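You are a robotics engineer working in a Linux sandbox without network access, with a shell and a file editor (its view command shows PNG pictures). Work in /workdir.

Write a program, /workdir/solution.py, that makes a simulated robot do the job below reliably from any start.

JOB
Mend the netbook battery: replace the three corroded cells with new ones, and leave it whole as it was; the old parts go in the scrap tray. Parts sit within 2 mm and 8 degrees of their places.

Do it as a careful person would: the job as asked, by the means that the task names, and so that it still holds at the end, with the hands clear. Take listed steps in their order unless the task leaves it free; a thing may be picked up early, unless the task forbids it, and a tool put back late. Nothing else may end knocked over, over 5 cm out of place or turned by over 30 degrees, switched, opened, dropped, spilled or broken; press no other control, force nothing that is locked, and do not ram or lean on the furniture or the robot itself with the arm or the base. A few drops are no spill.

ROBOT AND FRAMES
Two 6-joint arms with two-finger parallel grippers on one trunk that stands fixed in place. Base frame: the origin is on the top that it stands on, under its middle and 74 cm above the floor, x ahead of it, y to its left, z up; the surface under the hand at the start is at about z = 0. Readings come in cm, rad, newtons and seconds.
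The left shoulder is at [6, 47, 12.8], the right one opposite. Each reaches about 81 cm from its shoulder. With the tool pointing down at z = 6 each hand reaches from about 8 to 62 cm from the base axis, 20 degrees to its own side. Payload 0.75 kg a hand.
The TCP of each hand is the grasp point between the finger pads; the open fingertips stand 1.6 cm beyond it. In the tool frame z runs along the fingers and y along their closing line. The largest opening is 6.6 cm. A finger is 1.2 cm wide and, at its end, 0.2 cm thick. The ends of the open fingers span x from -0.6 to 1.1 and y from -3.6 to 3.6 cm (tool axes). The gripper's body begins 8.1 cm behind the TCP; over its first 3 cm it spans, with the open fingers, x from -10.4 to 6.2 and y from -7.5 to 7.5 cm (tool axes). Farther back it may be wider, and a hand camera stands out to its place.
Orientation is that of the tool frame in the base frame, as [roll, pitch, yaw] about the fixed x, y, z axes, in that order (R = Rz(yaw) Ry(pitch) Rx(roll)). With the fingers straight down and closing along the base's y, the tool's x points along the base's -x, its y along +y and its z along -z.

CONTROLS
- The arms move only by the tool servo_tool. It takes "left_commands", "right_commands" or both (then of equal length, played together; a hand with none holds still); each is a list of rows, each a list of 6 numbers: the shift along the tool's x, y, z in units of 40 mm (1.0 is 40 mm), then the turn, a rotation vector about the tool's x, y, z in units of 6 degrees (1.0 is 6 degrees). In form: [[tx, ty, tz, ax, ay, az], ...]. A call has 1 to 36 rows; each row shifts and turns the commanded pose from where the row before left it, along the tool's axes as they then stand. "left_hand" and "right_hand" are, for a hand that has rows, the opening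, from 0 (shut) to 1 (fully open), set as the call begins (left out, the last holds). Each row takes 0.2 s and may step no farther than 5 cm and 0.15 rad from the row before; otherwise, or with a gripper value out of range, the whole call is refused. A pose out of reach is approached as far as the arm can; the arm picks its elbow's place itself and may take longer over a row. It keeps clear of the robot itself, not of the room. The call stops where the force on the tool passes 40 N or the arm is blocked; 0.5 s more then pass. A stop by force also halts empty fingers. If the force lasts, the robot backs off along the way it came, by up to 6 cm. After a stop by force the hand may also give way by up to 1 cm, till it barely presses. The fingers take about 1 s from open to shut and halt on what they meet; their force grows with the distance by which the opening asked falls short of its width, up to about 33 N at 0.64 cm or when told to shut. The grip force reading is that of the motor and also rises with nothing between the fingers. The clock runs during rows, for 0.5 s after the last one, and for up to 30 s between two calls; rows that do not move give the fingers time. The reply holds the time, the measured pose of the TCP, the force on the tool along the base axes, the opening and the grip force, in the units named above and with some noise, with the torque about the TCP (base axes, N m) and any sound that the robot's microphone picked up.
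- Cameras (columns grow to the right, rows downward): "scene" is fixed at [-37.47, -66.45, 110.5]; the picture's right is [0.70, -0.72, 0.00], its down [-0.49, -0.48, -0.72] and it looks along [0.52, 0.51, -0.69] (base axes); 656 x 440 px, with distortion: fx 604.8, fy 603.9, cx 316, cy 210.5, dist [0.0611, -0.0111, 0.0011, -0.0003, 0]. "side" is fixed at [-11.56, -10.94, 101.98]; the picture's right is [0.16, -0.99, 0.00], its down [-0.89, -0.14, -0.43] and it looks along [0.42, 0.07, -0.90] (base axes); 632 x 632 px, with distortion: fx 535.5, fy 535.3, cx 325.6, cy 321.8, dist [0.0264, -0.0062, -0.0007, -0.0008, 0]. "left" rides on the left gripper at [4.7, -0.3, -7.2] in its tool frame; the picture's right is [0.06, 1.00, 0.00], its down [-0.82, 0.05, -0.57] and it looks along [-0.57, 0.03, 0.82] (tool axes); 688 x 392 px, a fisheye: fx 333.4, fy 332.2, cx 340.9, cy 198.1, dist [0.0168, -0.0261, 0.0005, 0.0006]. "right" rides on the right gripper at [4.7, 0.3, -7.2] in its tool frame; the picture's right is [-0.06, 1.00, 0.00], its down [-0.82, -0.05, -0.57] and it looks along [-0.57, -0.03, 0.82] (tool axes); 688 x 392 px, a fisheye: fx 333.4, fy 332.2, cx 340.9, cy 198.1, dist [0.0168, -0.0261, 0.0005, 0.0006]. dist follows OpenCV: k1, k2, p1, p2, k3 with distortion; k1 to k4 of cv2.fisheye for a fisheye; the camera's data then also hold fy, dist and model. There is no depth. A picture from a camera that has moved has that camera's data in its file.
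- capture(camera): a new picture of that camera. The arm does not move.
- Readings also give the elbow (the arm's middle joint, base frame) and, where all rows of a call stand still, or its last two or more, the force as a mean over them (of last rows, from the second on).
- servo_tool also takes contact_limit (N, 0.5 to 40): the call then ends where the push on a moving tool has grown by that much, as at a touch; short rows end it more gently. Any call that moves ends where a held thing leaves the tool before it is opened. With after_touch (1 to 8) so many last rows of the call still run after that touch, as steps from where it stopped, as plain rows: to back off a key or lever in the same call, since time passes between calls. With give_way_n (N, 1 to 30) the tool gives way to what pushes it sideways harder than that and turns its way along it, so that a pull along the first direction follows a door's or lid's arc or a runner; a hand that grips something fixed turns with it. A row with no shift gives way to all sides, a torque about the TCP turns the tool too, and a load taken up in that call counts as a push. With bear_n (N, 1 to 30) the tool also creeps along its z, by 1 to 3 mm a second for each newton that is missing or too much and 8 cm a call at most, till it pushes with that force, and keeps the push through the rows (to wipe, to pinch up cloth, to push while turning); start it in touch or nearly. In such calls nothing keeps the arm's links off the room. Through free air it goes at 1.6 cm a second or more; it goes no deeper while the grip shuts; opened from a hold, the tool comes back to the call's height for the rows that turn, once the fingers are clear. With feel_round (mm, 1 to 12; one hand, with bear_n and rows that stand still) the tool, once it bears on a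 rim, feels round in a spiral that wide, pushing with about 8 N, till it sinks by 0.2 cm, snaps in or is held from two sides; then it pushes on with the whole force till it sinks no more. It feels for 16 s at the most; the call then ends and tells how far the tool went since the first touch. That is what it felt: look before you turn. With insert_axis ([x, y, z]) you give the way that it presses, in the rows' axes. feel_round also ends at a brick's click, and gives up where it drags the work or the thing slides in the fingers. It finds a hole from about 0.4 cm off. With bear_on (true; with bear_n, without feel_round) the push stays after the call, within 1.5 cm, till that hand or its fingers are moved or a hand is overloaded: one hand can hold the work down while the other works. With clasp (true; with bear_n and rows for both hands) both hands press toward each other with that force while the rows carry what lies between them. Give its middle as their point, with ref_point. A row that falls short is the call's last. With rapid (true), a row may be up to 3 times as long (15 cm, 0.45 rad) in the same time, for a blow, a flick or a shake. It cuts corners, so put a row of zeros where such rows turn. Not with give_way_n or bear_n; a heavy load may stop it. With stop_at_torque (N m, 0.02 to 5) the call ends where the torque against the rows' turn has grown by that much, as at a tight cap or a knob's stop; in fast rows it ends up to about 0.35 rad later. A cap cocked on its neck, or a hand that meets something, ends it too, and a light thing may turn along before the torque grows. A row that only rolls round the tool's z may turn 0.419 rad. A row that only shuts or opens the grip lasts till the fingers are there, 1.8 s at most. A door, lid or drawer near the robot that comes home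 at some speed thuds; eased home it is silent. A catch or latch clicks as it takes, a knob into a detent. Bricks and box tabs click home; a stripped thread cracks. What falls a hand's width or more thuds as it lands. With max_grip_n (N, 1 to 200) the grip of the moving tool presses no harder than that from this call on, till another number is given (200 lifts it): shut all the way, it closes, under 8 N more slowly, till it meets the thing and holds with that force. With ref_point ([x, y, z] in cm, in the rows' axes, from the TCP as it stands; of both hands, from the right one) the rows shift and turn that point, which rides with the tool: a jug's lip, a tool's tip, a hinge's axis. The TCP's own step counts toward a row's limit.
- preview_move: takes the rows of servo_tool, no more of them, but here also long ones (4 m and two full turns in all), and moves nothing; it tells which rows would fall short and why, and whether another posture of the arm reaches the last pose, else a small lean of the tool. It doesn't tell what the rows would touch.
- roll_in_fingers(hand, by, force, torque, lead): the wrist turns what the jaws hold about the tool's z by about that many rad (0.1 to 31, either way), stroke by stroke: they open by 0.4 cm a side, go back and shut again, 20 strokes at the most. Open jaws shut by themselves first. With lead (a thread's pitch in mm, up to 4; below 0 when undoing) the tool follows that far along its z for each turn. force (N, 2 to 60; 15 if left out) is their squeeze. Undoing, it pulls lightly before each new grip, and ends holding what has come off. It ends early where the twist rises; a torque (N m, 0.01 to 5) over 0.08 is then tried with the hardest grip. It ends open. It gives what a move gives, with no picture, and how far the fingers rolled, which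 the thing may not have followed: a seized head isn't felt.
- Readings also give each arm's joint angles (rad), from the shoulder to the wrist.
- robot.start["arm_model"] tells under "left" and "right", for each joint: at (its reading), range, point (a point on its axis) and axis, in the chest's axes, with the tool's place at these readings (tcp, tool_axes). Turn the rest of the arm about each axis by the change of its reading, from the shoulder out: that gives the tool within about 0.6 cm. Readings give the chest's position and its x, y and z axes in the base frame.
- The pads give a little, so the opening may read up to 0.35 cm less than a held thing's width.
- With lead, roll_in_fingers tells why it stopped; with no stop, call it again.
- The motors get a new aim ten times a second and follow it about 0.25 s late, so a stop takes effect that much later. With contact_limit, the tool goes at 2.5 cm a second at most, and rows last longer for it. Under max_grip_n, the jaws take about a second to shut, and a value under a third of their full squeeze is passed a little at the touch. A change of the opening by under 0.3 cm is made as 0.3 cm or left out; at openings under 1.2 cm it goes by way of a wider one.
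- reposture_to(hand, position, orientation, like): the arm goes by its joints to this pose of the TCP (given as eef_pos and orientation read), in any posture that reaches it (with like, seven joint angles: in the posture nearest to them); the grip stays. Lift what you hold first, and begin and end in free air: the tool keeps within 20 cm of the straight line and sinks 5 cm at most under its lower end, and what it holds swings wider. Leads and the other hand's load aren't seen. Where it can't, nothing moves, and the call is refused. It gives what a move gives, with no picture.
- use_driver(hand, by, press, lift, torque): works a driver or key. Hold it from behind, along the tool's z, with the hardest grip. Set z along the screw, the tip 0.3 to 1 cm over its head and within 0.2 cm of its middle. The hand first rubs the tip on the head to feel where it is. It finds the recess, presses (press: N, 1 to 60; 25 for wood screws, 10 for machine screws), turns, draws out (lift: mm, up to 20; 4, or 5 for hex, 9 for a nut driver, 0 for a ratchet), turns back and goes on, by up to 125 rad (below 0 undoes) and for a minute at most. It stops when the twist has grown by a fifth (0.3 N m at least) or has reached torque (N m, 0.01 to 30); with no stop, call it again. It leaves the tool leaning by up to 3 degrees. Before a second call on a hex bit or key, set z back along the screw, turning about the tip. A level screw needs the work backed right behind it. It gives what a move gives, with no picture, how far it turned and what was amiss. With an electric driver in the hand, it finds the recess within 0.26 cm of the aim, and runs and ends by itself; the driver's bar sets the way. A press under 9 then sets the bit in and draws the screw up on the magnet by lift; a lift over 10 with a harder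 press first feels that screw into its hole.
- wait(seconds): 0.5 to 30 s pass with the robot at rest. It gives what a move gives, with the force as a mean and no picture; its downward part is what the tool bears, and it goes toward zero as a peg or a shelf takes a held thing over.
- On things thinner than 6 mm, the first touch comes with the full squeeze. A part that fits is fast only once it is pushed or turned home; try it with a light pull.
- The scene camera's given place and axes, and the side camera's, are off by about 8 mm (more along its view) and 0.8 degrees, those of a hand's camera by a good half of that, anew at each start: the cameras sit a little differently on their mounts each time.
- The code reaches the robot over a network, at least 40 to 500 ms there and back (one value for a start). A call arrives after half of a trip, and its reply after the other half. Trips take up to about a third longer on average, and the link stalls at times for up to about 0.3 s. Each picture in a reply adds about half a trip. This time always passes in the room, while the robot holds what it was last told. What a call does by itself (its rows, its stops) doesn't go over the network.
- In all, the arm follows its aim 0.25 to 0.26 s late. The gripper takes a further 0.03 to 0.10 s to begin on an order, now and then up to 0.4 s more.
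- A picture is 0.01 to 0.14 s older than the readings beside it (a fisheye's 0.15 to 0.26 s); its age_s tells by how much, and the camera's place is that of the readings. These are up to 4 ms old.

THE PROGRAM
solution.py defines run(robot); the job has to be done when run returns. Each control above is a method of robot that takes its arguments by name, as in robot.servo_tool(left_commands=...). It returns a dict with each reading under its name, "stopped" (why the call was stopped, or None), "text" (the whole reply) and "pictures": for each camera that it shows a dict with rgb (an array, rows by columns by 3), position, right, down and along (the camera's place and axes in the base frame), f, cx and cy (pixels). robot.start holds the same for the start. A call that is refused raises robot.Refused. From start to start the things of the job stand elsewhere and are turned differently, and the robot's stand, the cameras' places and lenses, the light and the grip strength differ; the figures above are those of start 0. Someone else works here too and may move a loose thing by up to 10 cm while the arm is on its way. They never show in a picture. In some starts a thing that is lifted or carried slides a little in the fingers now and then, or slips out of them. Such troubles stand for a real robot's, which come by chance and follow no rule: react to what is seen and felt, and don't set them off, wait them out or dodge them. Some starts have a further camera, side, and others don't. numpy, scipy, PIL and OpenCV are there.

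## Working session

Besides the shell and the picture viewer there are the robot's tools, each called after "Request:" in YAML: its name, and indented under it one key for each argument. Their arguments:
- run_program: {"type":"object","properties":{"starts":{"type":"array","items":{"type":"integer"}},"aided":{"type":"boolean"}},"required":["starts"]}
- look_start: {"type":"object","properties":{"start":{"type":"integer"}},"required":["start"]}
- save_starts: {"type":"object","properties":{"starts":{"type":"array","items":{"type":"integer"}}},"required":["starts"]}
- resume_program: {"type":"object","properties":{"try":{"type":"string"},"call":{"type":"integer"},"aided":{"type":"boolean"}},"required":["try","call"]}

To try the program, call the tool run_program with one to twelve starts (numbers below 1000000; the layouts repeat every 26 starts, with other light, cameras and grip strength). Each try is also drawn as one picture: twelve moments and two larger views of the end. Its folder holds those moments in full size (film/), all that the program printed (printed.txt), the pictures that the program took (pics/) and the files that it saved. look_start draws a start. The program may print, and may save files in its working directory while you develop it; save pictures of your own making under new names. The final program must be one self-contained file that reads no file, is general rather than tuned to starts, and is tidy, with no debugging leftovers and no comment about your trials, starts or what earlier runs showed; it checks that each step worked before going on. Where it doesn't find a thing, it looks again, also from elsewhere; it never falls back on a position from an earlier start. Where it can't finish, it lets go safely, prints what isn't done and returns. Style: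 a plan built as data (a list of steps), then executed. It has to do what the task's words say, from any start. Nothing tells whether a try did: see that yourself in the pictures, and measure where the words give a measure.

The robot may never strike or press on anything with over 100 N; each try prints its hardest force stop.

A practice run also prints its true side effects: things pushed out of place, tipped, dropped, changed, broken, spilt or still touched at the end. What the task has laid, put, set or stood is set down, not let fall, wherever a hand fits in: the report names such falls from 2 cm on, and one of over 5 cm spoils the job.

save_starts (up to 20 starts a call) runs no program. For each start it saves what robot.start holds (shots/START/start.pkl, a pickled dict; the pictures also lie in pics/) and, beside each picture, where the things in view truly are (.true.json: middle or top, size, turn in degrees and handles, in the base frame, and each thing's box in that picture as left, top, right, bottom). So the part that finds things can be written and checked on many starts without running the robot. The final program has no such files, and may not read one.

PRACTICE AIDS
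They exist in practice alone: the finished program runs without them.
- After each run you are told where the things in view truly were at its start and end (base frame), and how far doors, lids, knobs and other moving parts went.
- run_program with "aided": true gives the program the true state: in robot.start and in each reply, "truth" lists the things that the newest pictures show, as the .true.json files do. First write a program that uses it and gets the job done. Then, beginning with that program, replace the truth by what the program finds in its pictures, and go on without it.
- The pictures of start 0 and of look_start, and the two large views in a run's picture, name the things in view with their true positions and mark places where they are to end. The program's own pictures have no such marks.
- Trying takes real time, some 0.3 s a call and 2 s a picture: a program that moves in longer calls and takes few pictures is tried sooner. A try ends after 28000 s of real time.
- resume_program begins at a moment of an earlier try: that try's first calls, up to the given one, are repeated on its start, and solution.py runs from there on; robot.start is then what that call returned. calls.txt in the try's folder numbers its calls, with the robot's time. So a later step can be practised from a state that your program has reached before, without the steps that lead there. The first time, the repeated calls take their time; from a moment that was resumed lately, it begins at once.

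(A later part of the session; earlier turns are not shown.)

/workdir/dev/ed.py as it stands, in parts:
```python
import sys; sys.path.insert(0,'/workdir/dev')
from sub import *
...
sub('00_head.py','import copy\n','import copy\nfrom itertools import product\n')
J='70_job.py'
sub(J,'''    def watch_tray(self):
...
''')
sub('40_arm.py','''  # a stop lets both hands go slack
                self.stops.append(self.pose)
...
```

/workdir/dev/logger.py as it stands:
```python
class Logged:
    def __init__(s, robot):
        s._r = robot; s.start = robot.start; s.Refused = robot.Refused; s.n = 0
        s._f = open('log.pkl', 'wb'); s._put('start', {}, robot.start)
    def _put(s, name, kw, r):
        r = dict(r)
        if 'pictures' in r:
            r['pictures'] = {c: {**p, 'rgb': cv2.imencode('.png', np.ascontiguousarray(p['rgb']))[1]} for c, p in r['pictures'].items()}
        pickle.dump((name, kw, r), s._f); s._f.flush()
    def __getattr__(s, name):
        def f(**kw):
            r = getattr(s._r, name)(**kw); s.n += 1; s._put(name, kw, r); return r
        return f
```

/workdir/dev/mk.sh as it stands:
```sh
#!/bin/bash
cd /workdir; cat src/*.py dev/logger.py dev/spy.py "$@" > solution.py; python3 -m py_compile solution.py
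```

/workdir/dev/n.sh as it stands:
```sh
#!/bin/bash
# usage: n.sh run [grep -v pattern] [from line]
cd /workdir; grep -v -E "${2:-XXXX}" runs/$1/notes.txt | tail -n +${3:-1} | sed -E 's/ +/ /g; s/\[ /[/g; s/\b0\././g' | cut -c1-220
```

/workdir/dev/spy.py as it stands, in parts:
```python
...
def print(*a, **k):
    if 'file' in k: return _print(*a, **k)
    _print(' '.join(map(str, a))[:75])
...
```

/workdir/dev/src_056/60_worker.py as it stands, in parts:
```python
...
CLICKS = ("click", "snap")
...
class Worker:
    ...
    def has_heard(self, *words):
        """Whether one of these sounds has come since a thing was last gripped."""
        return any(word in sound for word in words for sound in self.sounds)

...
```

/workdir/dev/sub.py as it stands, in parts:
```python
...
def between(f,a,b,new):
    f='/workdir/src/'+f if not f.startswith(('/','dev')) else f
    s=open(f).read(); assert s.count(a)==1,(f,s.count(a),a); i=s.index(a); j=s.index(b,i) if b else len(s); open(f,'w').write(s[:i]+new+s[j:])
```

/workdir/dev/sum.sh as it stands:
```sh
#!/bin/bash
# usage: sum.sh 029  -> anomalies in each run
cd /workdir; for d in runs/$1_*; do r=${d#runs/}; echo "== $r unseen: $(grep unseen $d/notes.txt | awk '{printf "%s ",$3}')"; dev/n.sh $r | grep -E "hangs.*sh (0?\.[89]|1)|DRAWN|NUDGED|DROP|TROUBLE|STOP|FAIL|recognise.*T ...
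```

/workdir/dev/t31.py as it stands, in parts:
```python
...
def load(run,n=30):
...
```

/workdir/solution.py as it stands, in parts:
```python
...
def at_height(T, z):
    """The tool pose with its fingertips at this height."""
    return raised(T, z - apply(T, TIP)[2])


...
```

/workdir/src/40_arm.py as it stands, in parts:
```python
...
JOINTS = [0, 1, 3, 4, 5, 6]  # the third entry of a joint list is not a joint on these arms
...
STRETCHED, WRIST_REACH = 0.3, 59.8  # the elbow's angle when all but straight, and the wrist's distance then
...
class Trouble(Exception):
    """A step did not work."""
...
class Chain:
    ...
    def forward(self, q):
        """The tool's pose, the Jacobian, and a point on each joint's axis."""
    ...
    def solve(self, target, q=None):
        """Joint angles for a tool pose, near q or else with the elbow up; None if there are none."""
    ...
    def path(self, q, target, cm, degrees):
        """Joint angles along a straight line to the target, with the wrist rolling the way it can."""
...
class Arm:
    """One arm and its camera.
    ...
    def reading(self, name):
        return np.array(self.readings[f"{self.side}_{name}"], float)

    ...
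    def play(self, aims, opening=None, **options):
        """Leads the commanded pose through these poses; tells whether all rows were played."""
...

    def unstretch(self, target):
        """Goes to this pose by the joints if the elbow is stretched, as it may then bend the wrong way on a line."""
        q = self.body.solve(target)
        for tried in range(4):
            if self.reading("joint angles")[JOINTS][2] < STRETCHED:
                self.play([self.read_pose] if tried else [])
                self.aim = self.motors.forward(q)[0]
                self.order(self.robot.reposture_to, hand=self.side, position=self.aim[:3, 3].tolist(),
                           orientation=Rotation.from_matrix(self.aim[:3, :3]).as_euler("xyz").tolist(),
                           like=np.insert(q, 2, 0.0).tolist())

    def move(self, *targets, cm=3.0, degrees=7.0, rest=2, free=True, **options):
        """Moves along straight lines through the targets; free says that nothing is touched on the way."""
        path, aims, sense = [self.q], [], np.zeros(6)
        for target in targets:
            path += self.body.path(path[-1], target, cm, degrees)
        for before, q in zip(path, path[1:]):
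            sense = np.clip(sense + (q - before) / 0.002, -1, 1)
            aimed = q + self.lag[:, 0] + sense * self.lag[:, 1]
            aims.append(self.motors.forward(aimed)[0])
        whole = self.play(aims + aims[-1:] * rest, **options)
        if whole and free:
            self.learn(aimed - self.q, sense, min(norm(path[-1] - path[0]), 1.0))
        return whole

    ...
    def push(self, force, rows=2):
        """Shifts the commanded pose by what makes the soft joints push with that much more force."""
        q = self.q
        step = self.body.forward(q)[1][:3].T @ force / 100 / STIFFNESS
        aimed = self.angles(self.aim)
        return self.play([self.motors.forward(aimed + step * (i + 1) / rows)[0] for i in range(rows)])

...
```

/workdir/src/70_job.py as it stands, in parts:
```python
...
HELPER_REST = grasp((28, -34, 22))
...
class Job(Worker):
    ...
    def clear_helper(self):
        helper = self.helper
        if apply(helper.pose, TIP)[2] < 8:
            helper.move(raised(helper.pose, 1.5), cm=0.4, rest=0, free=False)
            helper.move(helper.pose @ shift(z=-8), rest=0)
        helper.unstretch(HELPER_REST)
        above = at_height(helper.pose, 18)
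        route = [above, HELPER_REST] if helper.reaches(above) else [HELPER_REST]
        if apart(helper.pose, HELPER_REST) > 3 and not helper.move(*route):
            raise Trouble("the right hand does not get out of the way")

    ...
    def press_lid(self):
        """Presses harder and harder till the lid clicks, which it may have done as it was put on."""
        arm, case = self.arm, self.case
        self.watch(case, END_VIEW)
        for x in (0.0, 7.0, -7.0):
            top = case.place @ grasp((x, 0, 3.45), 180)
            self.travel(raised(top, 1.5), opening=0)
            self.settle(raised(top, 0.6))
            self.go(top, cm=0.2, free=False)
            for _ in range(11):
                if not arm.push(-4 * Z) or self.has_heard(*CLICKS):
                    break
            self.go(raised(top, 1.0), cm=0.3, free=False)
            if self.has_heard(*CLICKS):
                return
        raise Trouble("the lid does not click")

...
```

```bash
cd /workdir; python3 - <<'E'
import sys
sys.path.insert(0,'/workdir/dev'); from sub import *
between('40_arm.py','    def unstretch(self, target):','    def move(self, *targets','''    def unstretch(self):
        """Bends a stretched elbow by the joints, and again if it has given way to the wrong side."""
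        for _ in range(10):
            q = self.reading("joint angles")[JOINTS]
            if q[2] > STRETCHED:
                return
            q += (0, -0.45, 0.8, 0, -0.35, 0)
            self.play([self.read_pose])
            self.aim = self.motors.forward(q)[0]
            self.order(self.robot.reposture_to, hand=self.side, position=self.aim[:3, 3].tolist(),
                       orientation=Rotation.from_matrix(self.aim[:3, :3]).as_euler("xyz").tolist(),
                       like=np.insert(q, 2, 0.0).tolist())
        raise Trouble(f"the {self.side} elbow does not bend")

''')
sub('70_job.py','helper.unstretch(HELPER_REST)','helper.unstretch()')
E
cat src/*.py > solution.py; cat >> solution.py <<'E'


def run(robot):
    import pickle
    st = pickle.load(open('/workdir/shots/249/start.pkl', 'rb'))
    st.update({k: v for k, v in robot.start.items() if k != 'pictures'})
    readings = dict(st)
    h = Arm(robot, readings, [], "right"); h.other = Arm(robot, readings, [], "left")
    np.set_printoptions(precision=3, suppress=True)
    order = h.order
    def shown(control, **k):
        ok = order(control, **k)
        print("rep" if "like" in k else "servo", ok, h.readings["clock"], h.reading("eef_pos"), h.reading("joint angles")[[0, 1, 3, 5]], h.readings["stopped"])
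        return ok
    h.order = shown
    h.aim = h.motors.forward(h.body.solve(HELPER_REST))[0]
    h.unstretch()
    h.move(at_height(h.pose, 18), HELPER_REST)
E
```

```text
(no output)
```

Request:
resume_program:
  try: "063_start249"
  call: 1

```text
start 249: the program ran to its end; ended at 14 s after 5 calls; force stops 0; side effects: none; picture: runs/069_start249/film.png
truly, at the start (base frame, cm): green cell middle [18.5, 8.5, 0.9], turned -12.0 degrees; green cell middle [26.7, 33.0, 0.9], turned -10.0 degrees; green cell middle [18.5, 32.3, 0.9], turned -161.0 degrees; battery lid middle [30.6, 18.0, 2.2], turned -90.0 degrees; scrap tray top [19.2, -1.9, 0.4], turned -84.0 degrees; scrap tray middle [19.2, -1.9, 1.2], turned -84.0 degrees; cell rest middle [31.6, 41.3, 0.7], turned -112.0 degrees; battery case middle [30.6, 18.0, 1.4], turned -90.0 degrees; battery leaflet middle [56.2, 27.8, 13.3], turned -95.0 degrees
truly, at the end (base frame, cm): green cell middle [18.5, 8.5, 0.9], turned -12.0 degrees; green cell middle [26.7, 33.0, 0.9], turned -10.0 degrees; green cell middle [18.5, 32.3, 0.9], turned -161.0 degrees; battery lid middle [30.6, 18.0, 2.2], turned -90.0 degrees; scrap tray top [19.2, -1.9, 0.4], turned -84.0 degrees; cell rest middle [31.6, 41.3, 0.7], turned -112.0 degrees; battery leaflet middle [56.2, 27.8, 13.3], turned -95.0 degrees; battery case middle [30.6, 18.0, 1.4], turned -90.0 degrees; scrap tray middle [19.2, -1.9, 1.2], turned -84.0 degrees
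servo True 5.4 [38.53 -7.36 24.45] [0.883 0.902 0.037 2.211] None
rep True 7.1 [38.54 -7.37 24.36] [0.883 0.902 0.04  2.21 ] None
servo True 8.4 [38.68 -7.22 23.69] [0.883 0.918 0.035 2.21 ] None
rep True 10.1 [ 36.04 -10.32  24.46] [0.883 0.471 0.843 1.855] None
servo True 13.8 [ 28.13 -34.16  22.99] [ 0.525 -0.328  1.904  1.585] None
```

Request:
resume_program:
  try: "063_start249"
  call: 3

```text
start 249: the program ran to its end; ended at 14 s after 3 calls; force stops 0; side effects: none; picture: runs/070_start249/film.png
truly, at the start (base frame, cm): green cell middle [18.5, 8.5, 0.9], turned -12.0 degrees; green cell middle [26.7, 33.0, 0.9], turned -10.0 degrees; green cell middle [18.5, 32.3, 0.9], turned -161.0 degrees; battery lid middle [30.6, 18.0, 2.2], turned -90.0 degrees; scrap tray top [19.2, -1.9, 0.4], turned -84.0 degrees; scrap tray middle [19.2, -1.9, 1.2], turned -84.0 degrees; cell rest middle [31.6, 41.3, 0.7], turned -112.0 degrees; battery case middle [30.6, 18.0, 1.4], turned -90.0 degrees; battery leaflet middle [56.2, 27.8, 13.3], turned -95.0 degrees
truly, at the end (base frame, cm): green cell middle [18.5, 8.5, 0.9], turned -12.0 degrees; green cell middle [26.7, 33.0, 0.9], turned -10.0 degrees; green cell middle [18.5, 32.3, 0.9], turned -161.0 degrees; battery lid middle [30.6, 18.0, 2.2], turned -90.0 degrees; scrap tray top [19.2, -1.9, 0.4], turned -84.0 degrees; cell rest middle [31.6, 41.3, 0.7], turned -112.0 degrees; battery leaflet middle [56.2, 27.8, 13.3], turned -95.0 degrees; battery case middle [30.6, 18.0, 1.4], turned -90.0 degrees; scrap tray middle [19.2, -1.9, 1.2], turned -84.0 degrees
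servo True 7.8 [38.41 -7.41 25.02] [0.883 0.897 0.026 2.215] None
rep True 9.9 [ 35.92 -10.39  25.55] [0.885 0.456 0.831 1.857] None
servo True 13.7 [ 28.28 -34.12  22.99] [ 0.524 -0.328  1.904  1.578] None
```

```bash
cd /workdir; awk 'length>120' src/*.py; dev/mk.sh
```

```text
(no output)
```

Request:
run_program:
  starts: [249,274,275,276,277,278,279,280,281,282,283,284]

```text
start 249: the program ran to its end; ended at 685 s after 354 calls; force stops 0; side effects: none; picture: runs/071_start249/film.png
truly, at the start (base frame, cm): green cell middle [18.5, 8.5, 0.9], turned -12.0 degrees; green cell middle [26.7, 33.0, 0.9], turned -10.0 degrees; green cell middle [18.5, 32.3, 0.9], turned -161.0 degrees; battery lid middle [30.6, 18.0, 2.2], turned -90.0 degrees; scrap tray top [19.2, -1.9, 0.4], turned -84.0 degrees; scrap tray middle [19.2, -1.9, 1.2], turned -84.0 degrees; cell rest middle [31.6, 41.3, 0.7], turned -112.0 degrees; battery case middle [30.6, 18.0, 1.4], turned -90.0 degrees; battery leaflet middle [56.2, 27.8, 13.3], turned -95.0 degrees
truly, at the end (base frame, cm): green cell middle [30.4, 11.0, 1.2], turned -90.0 degrees; green cell middle [30.5, 17.9, 1.2], turned -91.0 degrees; green cell middle [30.5, 24.8, 1.1], turned -90.0 degrees; battery lid middle [30.5, 17.9, 2.3], turned -90.0 degrees; corroded cell middle [19.5, -1.7, 1.3], turned 95.0 degrees; corroded cell middle [22.4, -1.6, 1.3], turned -84.0 degrees; corroded cell middle [16.4, -2.1, 1.3], turned 95.0 degrees; scrap tray top [19.2, -1.9, 0.4], turned -84.0 degrees; cell rest middle [31.6, 41.3, 0.7], turned -112.0 degrees; battery case middle [30.5, 17.9, 1.4], turned -90.0 degrees; battery leaflet middle [56.2, 27.8, 13.3], turned -95.0 degrees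; scrap tray middle [19.2, -1.9, 1.2], turned -84.0 degrees
The battery is mended.

start 274: the program ran to its end; ended at 559 s after 362 calls; force stops 0; side effects: none; picture: runs/071_start274/film.png
truly, at the start (base frame, cm): green cell middle [23.7, 37.1, 0.9], turned -159.0 degrees; green cell middle [46.3, 10.9, 0.9], turned 86.0 degrees; green cell middle [42.5, 25.0, 0.9], turned 42.0 degrees; battery lid middle [35.6, 18.0, 2.2], turned -90.0 degrees; scrap tray top [42.4, -9.4, 0.4], turned -76.0 degrees; cell rest middle [37.6, 41.5, 0.7], turned -90.0 degrees; battery case middle [35.6, 18.0, 1.4], turned -90.0 degrees; battery leaflet middle [66.3, 20.8, 13.3], turned -90.0 degrees; scrap tray middle [42.4, -9.4, 1.2], turned -76.0 degrees
truly, at the end (base frame, cm): green cell middle [35.8, 24.4, 1.2], turned -89.0 degrees; green cell middle [36.0, 10.6, 1.2], turned -89.0 degrees; green cell middle [35.9, 17.5, 1.2], turned -89.0 degrees; battery lid middle [35.8, 17.5, 2.2], turned -89.0 degrees; corroded cell middle [47.1, -8.9, 1.3], turned -81.0 degrees; corroded cell middle [43.4, -8.5, 1.3], turned -84.0 degrees; corroded cell middle [40.1, -9.6, 1.3], turned -74.0 degrees; scrap tray top [42.6, -9.4, 0.4], turned -74.0 degrees; cell rest middle [37.6, 41.5, 0.7], turned -90.0 degrees; battery case middle [35.8, 17.5, 1.4], turned -89.0 degrees; scrap tray middle [42.6, -9.4, 1.2], turned -74.0 degrees; battery leaflet middle [66.3, 20.8, 13.3], turned -90.0 degrees
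The battery is mended.

start 275: the program ran to its end; ended at 507 s after 350 calls; force stops 0; side effects: none; picture: runs/071_start275/film.png
truly, at the start (base frame, cm): green cell middle [18.5, 8.5, 0.9], turned -12.0 degrees; green cell middle [26.7, 33.0, 0.9], turned -10.0 degrees; green cell middle [18.5, 32.3, 0.9], turned -161.0 degrees; battery lid middle [30.6, 18.0, 2.2], turned -90.0 degrees; scrap tray top [19.2, -1.9, 0.4], turned -84.0 degrees; cell rest middle [31.6, 41.3, 0.7], turned -112.0 degrees; battery leaflet middle [56.2, 27.8, 13.3], turned -95.0 degrees; battery case middle [30.6, 18.0, 1.4], turned -90.0 degrees
truly, at the end (base frame, cm): green cell middle [31.0, 10.5, 1.2], turned -90.0 degrees; green cell middle [31.1, 17.4, 1.2], turned -90.0 degrees; green cell middle [31.1, 24.3, 1.2], turned -89.0 degrees; battery lid middle [31.1, 17.5, 2.2], turned -90.0 degrees; corroded cell middle [18.8, -1.6, 1.3], turned 96.0 degrees; corroded cell middle [22.3, -1.6, 1.3], turned -84.0 degrees; corroded cell middle [15.6, -2.0, 1.3], turned 96.0 degrees; scrap tray top [19.2, -1.9, 0.4], turned -84.0 degrees; cell rest middle [31.6, 41.3, 0.7], turned -112.0 degrees; battery case middle [31.1, 17.5, 1.4], turned -90.0 degrees; battery leaflet middle [56.2, 27.8, 13.3], turned -95.0 degrees; scrap tray middle [19.2, -1.9, 1.2], turned -84.0 degrees
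The battery is mended.

start 276: the program ran to its end; ended at 528 s after 344 calls; force stops 0; side effects: none; picture: runs/071_start276/film.png
truly, at the start (base frame, cm): green cell middle [33.4, 24.2, 0.9], turned 54.0 degrees; green cell middle [4.5, 27.1, 0.9], turned -2.0 degrees; green cell middle [40.5, 44.1, 0.9], turned -45.0 degrees; battery lid middle [25.6, 18.0, 2.2], turned -90.0 degrees; scrap tray top [28.0, -10.9, 0.4], turned -116.0 degrees; scrap tray middle [28.0, -10.9, 1.2], turned -116.0 degrees; battery case middle [25.6, 18.0, 1.4], turned -90.0 degrees; cell rest middle [27.6, 41.5, 0.7], turned -90.0 degrees; battery leaflet middle [56.5, 18.0, 13.3], turned -90.0 degrees
truly, at the end (base frame, cm): green cell middle [26.4, 10.6, 1.2], turned -89.0 degrees; green cell middle [26.2, 17.5, 1.2], turned -89.0 degrees; green cell middle [26.0, 24.4, 1.2], turned -89.0 degrees; battery lid middle [26.2, 17.5, 2.2], turned -89.0 degrees; corroded cell middle [28.3, -11.3, 1.3], turned -116.0 degrees; corroded cell middle [31.8, -13.1, 1.3], turned -115.0 degrees; corroded cell middle [25.7, -10.0, 1.3], turned -115.0 degrees; scrap tray top [28.2, -11.1, 0.4], turned -116.0 degrees; cell rest middle [27.6, 41.5, 0.7], turned -90.0 degrees; battery case middle [26.2, 17.5, 1.4], turned -89.0 degrees; scrap tray middle [28.2, -11.1, 1.2], turned -116.0 degrees; battery leaflet middle [56.5, 18.0, 13.3], turned -90.0 degrees
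The battery is mended.

start 277: the program ran to its end; ended at 582 s after 375 calls; force stops 0; side effects: none; picture: runs/071_start277/film.png
truly, at the start (base frame, cm): green cell middle [46.4, 22.9, 0.9], turned -168.0 degrees; green cell middle [19.9, 31.9, 0.9], turned 137.0 degrees; green cell middle [44.7, 35.2, 0.9], turned -39.0 degrees; battery lid middle [35.6, 28.0, 2.2], turned -90.0 degrees; scrap tray top [34.7, 0.5, 0.4], turned -76.0 degrees; battery case middle [35.6, 28.0, 1.4], turned -90.0 degrees; cell rest middle [37.6, 51.5, 0.7], turned -90.0 degrees; battery leaflet middle [63.9, 15.2, 13.3], turned -88.0 degrees; scrap tray middle [34.7, 0.5, 1.2], turned -76.0 degrees
truly, at the end (base frame, cm): green cell middle [36.1, 20.3, 1.2], turned -88.0 degrees; green cell middle [35.6, 34.1, 1.2], turned -88.0 degrees; green cell middle [35.8, 27.2, 1.1], turned -88.0 degrees; battery lid middle [35.8, 27.2, 2.2], turned -88.0 degrees; corroded cell middle [36.1, 0.6, 1.3], turned -76.0 degrees; corroded cell middle [38.1, 1.1, 1.3], turned -76.0 degrees; corroded cell middle [32.4, -0.1, 1.3], turned -77.0 degrees; scrap tray top [34.7, 0.4, 0.4], turned -76.0 degrees; battery case middle [35.8, 27.2, 1.4], turned -88.0 degrees; cell rest middle [37.6, 51.5, 0.7], turned -90.0 degrees; scrap tray middle [34.7, 0.4, 1.2], turned -76.0 degrees; battery leaflet middle [63.9, 15.2, 13.3], turned -88.0 degrees
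The battery is mended.

start 278: the program ran to its end; ended at 498 s after 352 calls; force stops 0; side effects: none; picture: runs/071_start278/film.png
truly, at the start (base frame, cm): green cell middle [6.7, 31.2, 0.9], turned 105.0 degrees; green cell middle [38.4, 44.6, 0.9], turned -111.0 degrees; green cell middle [13.0, 22.8, 0.9], turned 131.0 degrees; battery lid middle [25.6, 23.0, 2.2], turned -90.0 degrees; scrap tray top [29.6, -0.5, 0.4], turned -106.0 degrees; cell rest middle [27.6, 46.5, 0.7], turned -90.0 degrees; battery case middle [25.6, 23.0, 1.4], turned -90.0 degrees; battery leaflet middle [55.4, 30.6, 13.3], turned -95.0 degrees
truly, at the end (base frame, cm): green cell middle [25.8, 22.8, 1.1], turned -88.0 degrees; green cell middle [25.7, 29.7, 1.2], turned -89.0 degrees; green cell middle [25.9, 15.9, 1.2], turned -89.0 degrees; battery lid middle [25.8, 22.8, 2.2], turned -89.0 degrees; corroded cell middle [29.5, -0.4, 1.3], turned -107.0 degrees; corroded cell middle [32.5, -1.6, 1.3], turned -108.0 degrees; corroded cell middle [26.6, 0.5, 1.3], turned 73.0 degrees; scrap tray top [29.6, -0.5, 0.4], turned -106.0 degrees; battery case middle [25.8, 22.8, 1.4], turned -89.0 degrees; cell rest middle [27.6, 46.5, 0.7], turned -90.0 degrees; battery leaflet middle [55.4, 30.6, 13.3], turned -95.0 degrees; scrap tray middle [29.6, -0.5, 1.2], turned -106.0 degrees
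The battery is mended.

start 279: the program ran to its end; ended at 477 s after 321 calls; force stops 0; side effects: none; picture: runs/071_start279/film.png
truly, at the start (base frame, cm): green cell middle [37.3, 42.1, 0.9], turned -106.0 degrees; green cell middle [11.5, 34.3, 0.9], turned -135.0 degrees; green cell middle [34.9, 22.1, 0.9], turned 14.0 degrees; battery lid middle [25.6, 28.0, 2.2], turned -90.0 degrees; scrap tray top [21.4, 2.7, 0.4], turned -59.0 degrees; battery case middle [25.6, 28.0, 1.4], turned -90.0 degrees; battery leaflet middle [52.9, 38.2, 13.3], turned -94.0 degrees; cell rest middle [27.6, 51.5, 0.7], turned -90.0 degrees; scrap tray middle [21.4, 2.7, 1.2], turned -59.0 degrees
truly, at the end (base frame, cm): green cell middle [24.9, 34.5, 1.2], turned -89.0 degrees; green cell middle [25.1, 27.6, 1.2], turned -89.0 degrees; green cell middle [25.1, 20.7, 1.2], turned -89.0 degrees; battery lid middle [25.0, 27.6, 2.2], turned -89.0 degrees; corroded cell middle [21.2, 2.5, 1.3], turned 123.0 degrees; corroded cell middle [25.0, 4.9, 1.3], turned 121.0 degrees; corroded cell middle [19.0, 1.3, 1.3], turned 122.0 degrees; scrap tray top [21.5, 3.0, 0.4], turned -58.0 degrees; battery case middle [25.0, 27.6, 1.4], turned -89.0 degrees; battery leaflet middle [52.9, 38.2, 13.3], turned -94.0 degrees; cell rest middle [27.6, 51.5, 0.7], turned -90.0 degrees; scrap tray middle [21.5, 3.0, 1.2], turned -58.0 degrees
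The battery is mended.

start 280: the program ran to its end; ended at 471 s after 343 calls; force stops 0; side effects: none; picture: runs/071_start280/film.png
truly, at the start (base frame, cm): green cell middle [43.4, 28.4, 0.9], turned 112.0 degrees; green cell middle [23.8, 32.4, 0.9], turned 176.0 degrees; green cell middle [22.6, 17.0, 0.9], turned 109.0 degrees; battery lid middle [35.6, 18.0, 2.2], turned -90.0 degrees; scrap tray top [40.3, -10.3, 0.4], turned -129.0 degrees; scrap tray middle [40.3, -10.3, 1.2], turned -129.0 degrees; cell rest middle [37.6, 41.5, 0.7], turned -90.0 degrees; battery case middle [35.6, 18.0, 1.4], turned -90.0 degrees; battery leaflet middle [65.7, 20.6, 13.3], turned -90.0 degrees
truly, at the end (base frame, cm): green cell middle [35.8, 17.6, 1.2], turned -90.0 degrees; green cell middle [35.9, 24.5, 1.1], turned -90.0 degrees; green cell middle [35.8, 10.7, 1.2], turned -90.0 degrees; battery lid middle [35.9, 17.6, 2.2], turned -90.0 degrees; corroded cell middle [39.9, -11.2, 1.3], turned -104.0 degrees; corroded cell middle [44.5, -11.2, 1.3], turned -97.0 degrees; corroded cell middle [36.1, -7.2, 1.3], turned -128.0 degrees; scrap tray top [40.3, -10.3, 0.4], turned -129.0 degrees; battery case middle [35.9, 17.6, 1.4], turned -90.0 degrees; cell rest middle [37.6, 41.5, 0.7], turned -90.0 degrees; scrap tray middle [40.3, -10.3, 1.2], turned -129.0 degrees; battery leaflet middle [65.7, 20.6, 13.3], turned -90.0 degrees
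The battery is mended.

start 281: the program ran to its end; ended at 544 s after 351 calls; force stops 0; side effects: none; picture: runs/071_start281/film.png
truly, at the start (base frame, cm): green cell middle [10.7, 31.2, 0.9], turned 0.0 degrees; green cell middle [12.9, 20.6, 0.9], turned -161.0 degrees; green cell middle [37.7, 26.2, 0.9], turned 78.0 degrees; battery lid middle [30.6, 18.0, 2.2], turned -90.0 degrees; scrap tray top [33.9, -11.3, 0.4], turned -96.0 degrees; cell rest middle [32.6, 41.5, 0.7], turned -90.0 degrees; battery case middle [30.6, 18.0, 1.4], turned -90.0 degrees; scrap tray middle [33.9, -11.3, 1.2], turned -96.0 degrees; battery leaflet middle [57.0, 14.4, 13.3], turned -92.0 degrees
truly, at the end (base frame, cm): green cell middle [30.6, 23.9, 1.1], turned -88.0 degrees; green cell middle [30.7, 17.0, 1.2], turned -88.0 degrees; green cell middle [31.0, 10.1, 1.2], turned -88.0 degrees; battery lid middle [30.8, 17.0, 2.2], turned -88.0 degrees; corroded cell middle [38.0, -11.9, 1.3], turned -96.0 degrees; corroded cell middle [33.3, -10.9, 1.3], turned -97.0 degrees; corroded cell middle [30.0, -10.9, 1.3], turned -96.0 degrees; scrap tray top [33.9, -11.4, 0.4], turned -96.0 degrees; battery case middle [30.8, 17.0, 1.4], turned -88.0 degrees; cell rest middle [32.6, 41.5, 0.7], turned -90.0 degrees; scrap tray middle [33.9, -11.4, 1.2], turned -96.0 degrees; battery leaflet middle [57.0, 14.4, 13.3], turned -92.0 degrees
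The battery is mended.

start 282: the program ran to its end; ended at 546 s after 352 calls; force stops 0; side effects: none; picture: runs/071_start282/film.png
truly, at the start (base frame, cm): green cell middle [45.6, 36.5, 0.9], turned -81.0 degrees; green cell middle [20.6, 41.4, 0.9], turned -119.0 degrees; green cell middle [39.6, 12.2, 0.9], turned -90.0 degrees; battery lid middle [30.6, 18.0, 2.2], turned -90.0 degrees; scrap tray top [24.6, -7.5, 0.4], turned -114.0 degrees; cell rest middle [32.6, 41.5, 0.7], turned -90.0 degrees; battery case middle [30.6, 18.0, 1.4], turned -90.0 degrees; battery leaflet middle [58.0, 9.4, 13.3], turned -81.0 degrees
truly, at the end (base frame, cm): green cell middle [31.1, 18.1, 1.2], turned -90.0 degrees; green cell middle [31.2, 25.0, 1.2], turned -90.0 degrees; green cell middle [31.2, 11.1, 1.2], turned -90.0 degrees; battery lid middle [31.2, 18.1, 2.2], turned -90.0 degrees; corroded cell middle [26.2, -8.5, 1.3], turned -115.0 degrees; corroded cell middle [28.1, -9.5, 1.3], turned -115.0 degrees; corroded cell middle [21.9, -6.3, 1.3], turned -116.0 degrees; scrap tray top [24.9, -7.8, 0.4], turned -115.0 degrees; cell rest middle [32.6, 41.5, 0.7], turned -90.0 degrees; battery case middle [31.2, 18.1, 1.4], turned -90.0 degrees; scrap tray middle [24.9, -7.8, 1.2], turned -115.0 degrees; battery leaflet middle [58.0, 9.4, 13.3], turned -81.0 degrees
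The battery is mended.

start 283: the program ran to its end; ended at 528 s after 344 calls; force stops 0; side effects: none; picture: runs/071_start283/film.png
truly, at the start (base frame, cm): green cell middle [48.9, 52.4, 0.9], turned -119.0 degrees; green cell middle [43.7, 19.2, 0.9], turned 159.0 degrees; green cell middle [27.6, 11.2, 0.9], turned 9.0 degrees; battery lid middle [35.6, 18.0, 2.2], turned -90.0 degrees; scrap tray top [39.2, -8.7, 0.4], turned -129.0 degrees; scrap tray middle [39.2, -8.7, 1.2], turned -129.0 degrees; battery case middle [35.6, 18.0, 1.4], turned -90.0 degrees; cell rest middle [37.6, 41.5, 0.7], turned -90.0 degrees; battery leaflet middle [61.8, 23.7, 13.3], turned -83.0 degrees
truly, at the end (base frame, cm): green cell middle [35.9, 24.1, 1.1], turned -90.0 degrees; green cell middle [35.9, 17.2, 1.2], turned -90.0 degrees; green cell middle [35.9, 10.3, 1.2], turned -90.0 degrees; battery lid middle [35.9, 17.2, 2.2], turned -90.0 degrees; corroded cell middle [43.5, -11.7, 1.3], turned -127.0 degrees; corroded cell middle [40.4, -9.0, 1.3], turned -129.0 degrees; corroded cell middle [37.3, -6.5, 1.3], turned -118.0 degrees; scrap tray top [39.2, -8.7, 0.4], turned -129.0 degrees; battery case middle [35.9, 17.2, 1.4], turned -90.0 degrees; cell rest middle [37.6, 41.5, 0.7], turned -90.0 degrees; scrap tray middle [39.2, -8.7, 1.2], turned -129.0 degrees; battery leaflet middle [61.8, 23.7, 13.3], turned -83.0 degrees
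The battery is mended.

start 284: the program ran to its end; ended at 586 s after 335 calls; force stops 0; side effects: none; picture: runs/071_start284/film.png
truly, at the start (base frame, cm): green cell middle [38.3, 26.4, 0.9], turned -163.0 degrees; green cell middle [15.1, 23.7, 0.9], turned -20.0 degrees; green cell middle [39.9, 15.3, 0.9], turned 143.0 degrees; battery lid middle [30.6, 18.0, 2.2], turned -90.0 degrees; scrap tray top [34.4, -10.7, 0.4], turned -67.0 degrees; cell rest middle [32.6, 41.5, 0.7], turned -90.0 degrees; battery case middle [30.6, 18.0, 1.4], turned -90.0 degrees; battery leaflet middle [58.1, 30.8, 13.3], turned -81.0 degrees; scrap tray middle [34.4, -10.7, 1.2], turned -67.0 degrees
truly, at the end (base frame, cm): green cell middle [30.9, 17.7, 1.2], turned -90.0 degrees; green cell middle [31.0, 24.6, 1.2], turned -90.0 degrees; green cell middle [30.9, 10.8, 1.2], turned -90.0 degrees; battery lid middle [30.9, 17.6, 2.2], turned -90.0 degrees; corroded cell middle [35.1, -10.2, 1.3], turned -67.0 degrees; corroded cell middle [31.8, -11.7, 1.3], turned -77.0 degrees; corroded cell middle [37.9, -9.4, 1.3], turned -67.0 degrees; scrap tray top [34.5, -10.8, 0.4], turned -67.0 degrees; battery case middle [30.9, 17.6, 1.4], turned -90.0 degrees; cell rest middle [32.6, 41.5, 0.7], turned -90.0 degrees; scrap tray middle [34.5, -10.8, 1.2], turned -67.0 degrees; battery leaflet middle [58.1, 30.8, 13.3], turned -81.0 degrees
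The battery is mended.
```

```bash
cd /workdir; dev/sum.sh 071 | cut -c1-130; head -6 runs/071_start249/calls.txt
```

```text
== 071_start249 unseen: -0.06 -0.08 -0.19 -0.20 
[298] lower False (30.43 17.20 2.13 y-91.1) [.15 .25 .65 .65]
== 071_start274 unseen: 0.05 0.03 -0.01 -0.02 
[208] refit new cell FAIL (41.95 23.73 .88 y40.5) sh .00 iv 1.00 n 0
[210] recognise new cell True (49.62 23.44 .87 y-34.3)
== 071_start275 unseen: -0.05 -0.11 -0.18 -0.14 
== 071_start276 unseen: 0.01 -0.11 -0.20 -0.18 
== 071_start277 unseen: -0.08 -0.04 -0.26 -0.26 
[283] lower False (35.23 26.60 2.14 y-89.1) [.06 .16 .46 3.92]
[303] lower False (35.30 26.56 2.15 y-88.9) [.14 .23 .66 .47]
== 071_start278 unseen: -0.02 -0.10 -0.20 -0.20 
== 071_start279 unseen: 0.02 -0.06 -0.21 -0.22 
== 071_start280 unseen: -0.11 -0.01 0.08 0.09 
== 071_start281 unseen: 0.05 0.05 -0.01 -0.04 
== 071_start282 unseen: -0.07 -0.07 -0.17 -0.19 
== 071_start283 unseen: -0.02 -0.08 -0.03 -0.02 
== 071_start284 unseen: -0.03 -0.07 -0.08 -0.11 
[286] refit lid FAIL (22.95 17.86 .05 y-88.8) sh .00 iv .84 n 0
[288] recognise lid True (14.68 18.96 -.01 y-90.7)
1 1.1 s servo_tool
2 3.2 s reposture_to
3 4.6 s servo_tool
4 6.7 s reposture_to
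5 10.6 s servo_tool
6 14.6 s servo_tool
```

```bash
cd /workdir; python3 - <<'E'
import pickle
f=open('/workdir/runs/071_start249/log.pkl','rb')
i=0
while True:
    try: n,kw,r=pickle.load(f)
    except EOFError: break
    for l in r.get('text','').splitlines():
        if l.startswith('heard'): print(i,l[:150])
    i+=1
E
grep -n "STEP" runs/071_start249/notes.txt | tail -5
```

```text
59 heard: pop
340 heard: snap
160:[266] STEP put the board back t 533
191:[313] STEP put the lid on t 612
210:[341] STEP press the lid till it clicks t 660
214:[348] STEP look the work over t 673
218:[353] STEP take the hands away t 680
```

View /workdir/runs/071_start249/film.png

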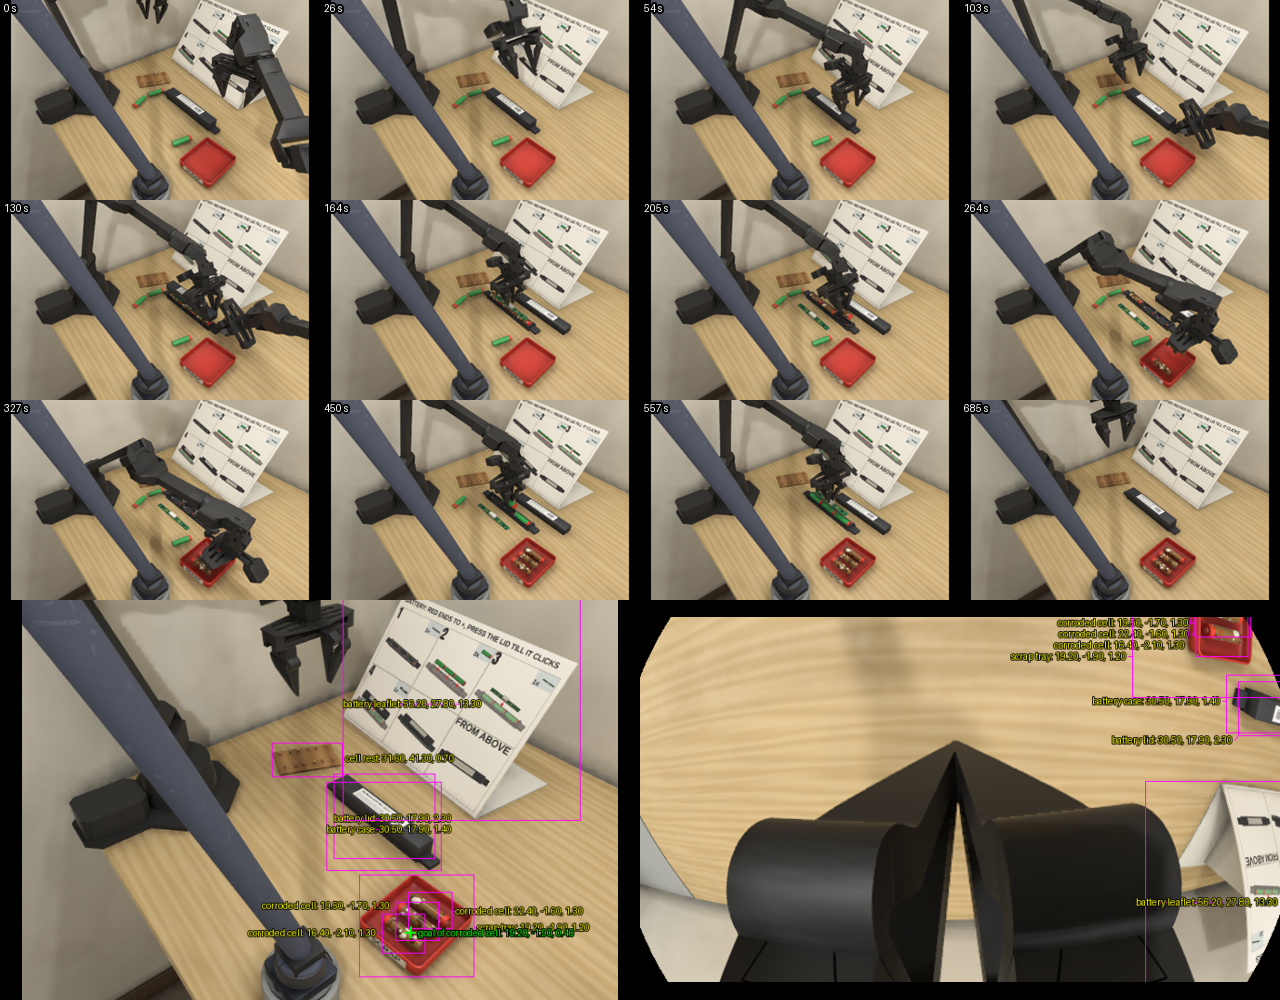

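```bash
cd /workdir; sed -n 338,348p runs/071_start249/calls.txt; python3 - <<'E'
import sys
sys.path.insert(0,'/workdir/dev'); from sub import *
sub('70_job.py','''            for _ in range(11):
                if not arm.push(-4 * Z) or self.has_heard(*CLICKS):
                    break
''','''            for force in (20, 4, 4, 4, 4, 4, 4):
                if not arm.push(-force * Z, force // 2) or self.has_heard(*CLICKS):
                    break
''')
E
cat dev/resume.py; grep -h "press the lid\|look the work" runs/071_*/notes.txt | awk '{printf "%s ",$1}'
```

```text
338 655.1 s servo_tool
339 655.6 s capture
340 657.7 s servo_tool
341 660.3 s servo_tool
342 662.3 s servo_tool
343 662.8 s capture
344 665.3 s servo_tool
345 667.1 s servo_tool
346 669.0 s servo_tool
347 670.5 s servo_tool
348 672.7 s servo_tool
import sys; sys.path.insert(0, '/workdir/dev')
def run(robot):
    """carries the state of an earlier try (replayed up to CALL, the next call being a capture) over to this build"""
    global _notes, _rob
    from rp import replay
    job = replay(RUN, CALL)['_job']
    _rob = Logged(robot); _notes = open('notes.txt', 'w')
    kinds = {k.name: k for k in (PACK, LID, CASE, BOARD, NEW_CELL, OLD_CELL, TRAY)}
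    job.__class__ = Job; job.table.__class__ = Table
    for a in (job.arm, job.helper):
        a.__class__ = Arm; a.robot = _rob; a.body.__class__ = a.motors.__class__ = Chain
    for t in job.things: t.__class__ = Thing; t.kind = kinds[t.kind.name]
    job.recover()
    for step in PLAN[FIRST:LAST]:
        if not attempt(job, *step): print('FAILED'); return
    print('done')
[341] [348] [346] [356] [332] [344] [327] [338] [356] [369] [335] [346] [305] [315] [328] [337] [335] [345] [335] [346] [324] [338] [317] [329] 
```

```bash
cd /workdir; dev/mk.sh; (echo; echo "RUN, CALL, FIRST, LAST = '071_start249', 342, 12, 15"; cat dev/resume.py) >> solution.py
```

```text
(no output)
```

Request:
resume_program:
  try: "071_start249"
  call: 342

```text
start 249: the program ran to its end; ended at 705 s after 13 calls; force stops 0; side effects: none; picture: runs/072_start249/film.png
truly, at the start (base frame, cm): green cell middle [18.5, 8.5, 0.9], turned -12.0 degrees; green cell middle [26.7, 33.0, 0.9], turned -10.0 degrees; green cell middle [18.5, 32.3, 0.9], turned -161.0 degrees; battery lid middle [30.6, 18.0, 2.2], turned -90.0 degrees; scrap tray top [19.2, -1.9, 0.4], turned -84.0 degrees; scrap tray middle [19.2, -1.9, 1.2], turned -84.0 degrees; cell rest middle [31.6, 41.3, 0.7], turned -112.0 degrees; battery case middle [30.6, 18.0, 1.4], turned -90.0 degrees; battery leaflet middle [56.2, 27.8, 13.3], turned -95.0 degrees
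truly, at the end (base frame, cm): green cell middle [30.4, 11.0, 1.2], turned -90.0 degrees; green cell middle [30.5, 17.9, 1.2], turned -91.0 degrees; green cell middle [30.4, 24.8, 1.1], turned -90.0 degrees; battery lid middle [30.5, 17.9, 2.3], turned -90.0 degrees; corroded cell middle [19.5, -1.7, 1.3], turned 95.0 degrees; corroded cell middle [22.4, -1.6, 1.3], turned -84.0 degrees; corroded cell middle [16.4, -2.1, 1.3], turned 95.0 degrees; scrap tray top [19.2, -1.9, 0.4], turned -84.0 degrees; cell rest middle [31.6, 41.3, 0.7], turned -112.0 degrees; battery case middle [30.5, 17.9, 1.4], turned -90.0 degrees; battery leaflet middle [56.2, 27.8, 13.3], turned -95.0 degrees; scrap tray middle [19.2, -1.9, 1.2], turned -84.0 degrees
log ends
done
```

```bash
cd /workdir; python3 - <<'E'
import sys
sys.path.insert(0,'/workdir/dev'); from sub import *
sub('70_job.py','''            for force in (20, 4, 4, 4, 4, 4, 4):
                if not arm.push(-force * Z, force // 2) or self.has_heard(*CLICKS):
                    break
''','''            for _ in range(11):
                if not arm.push(-4 * Z) or self.has_heard(*CLICKS):
                    break
''')
E
dev/mk.sh; cmp solution.py runs/071_start249/solution.py && echo same; cp -r src dev/src_071
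```

```text
same
```

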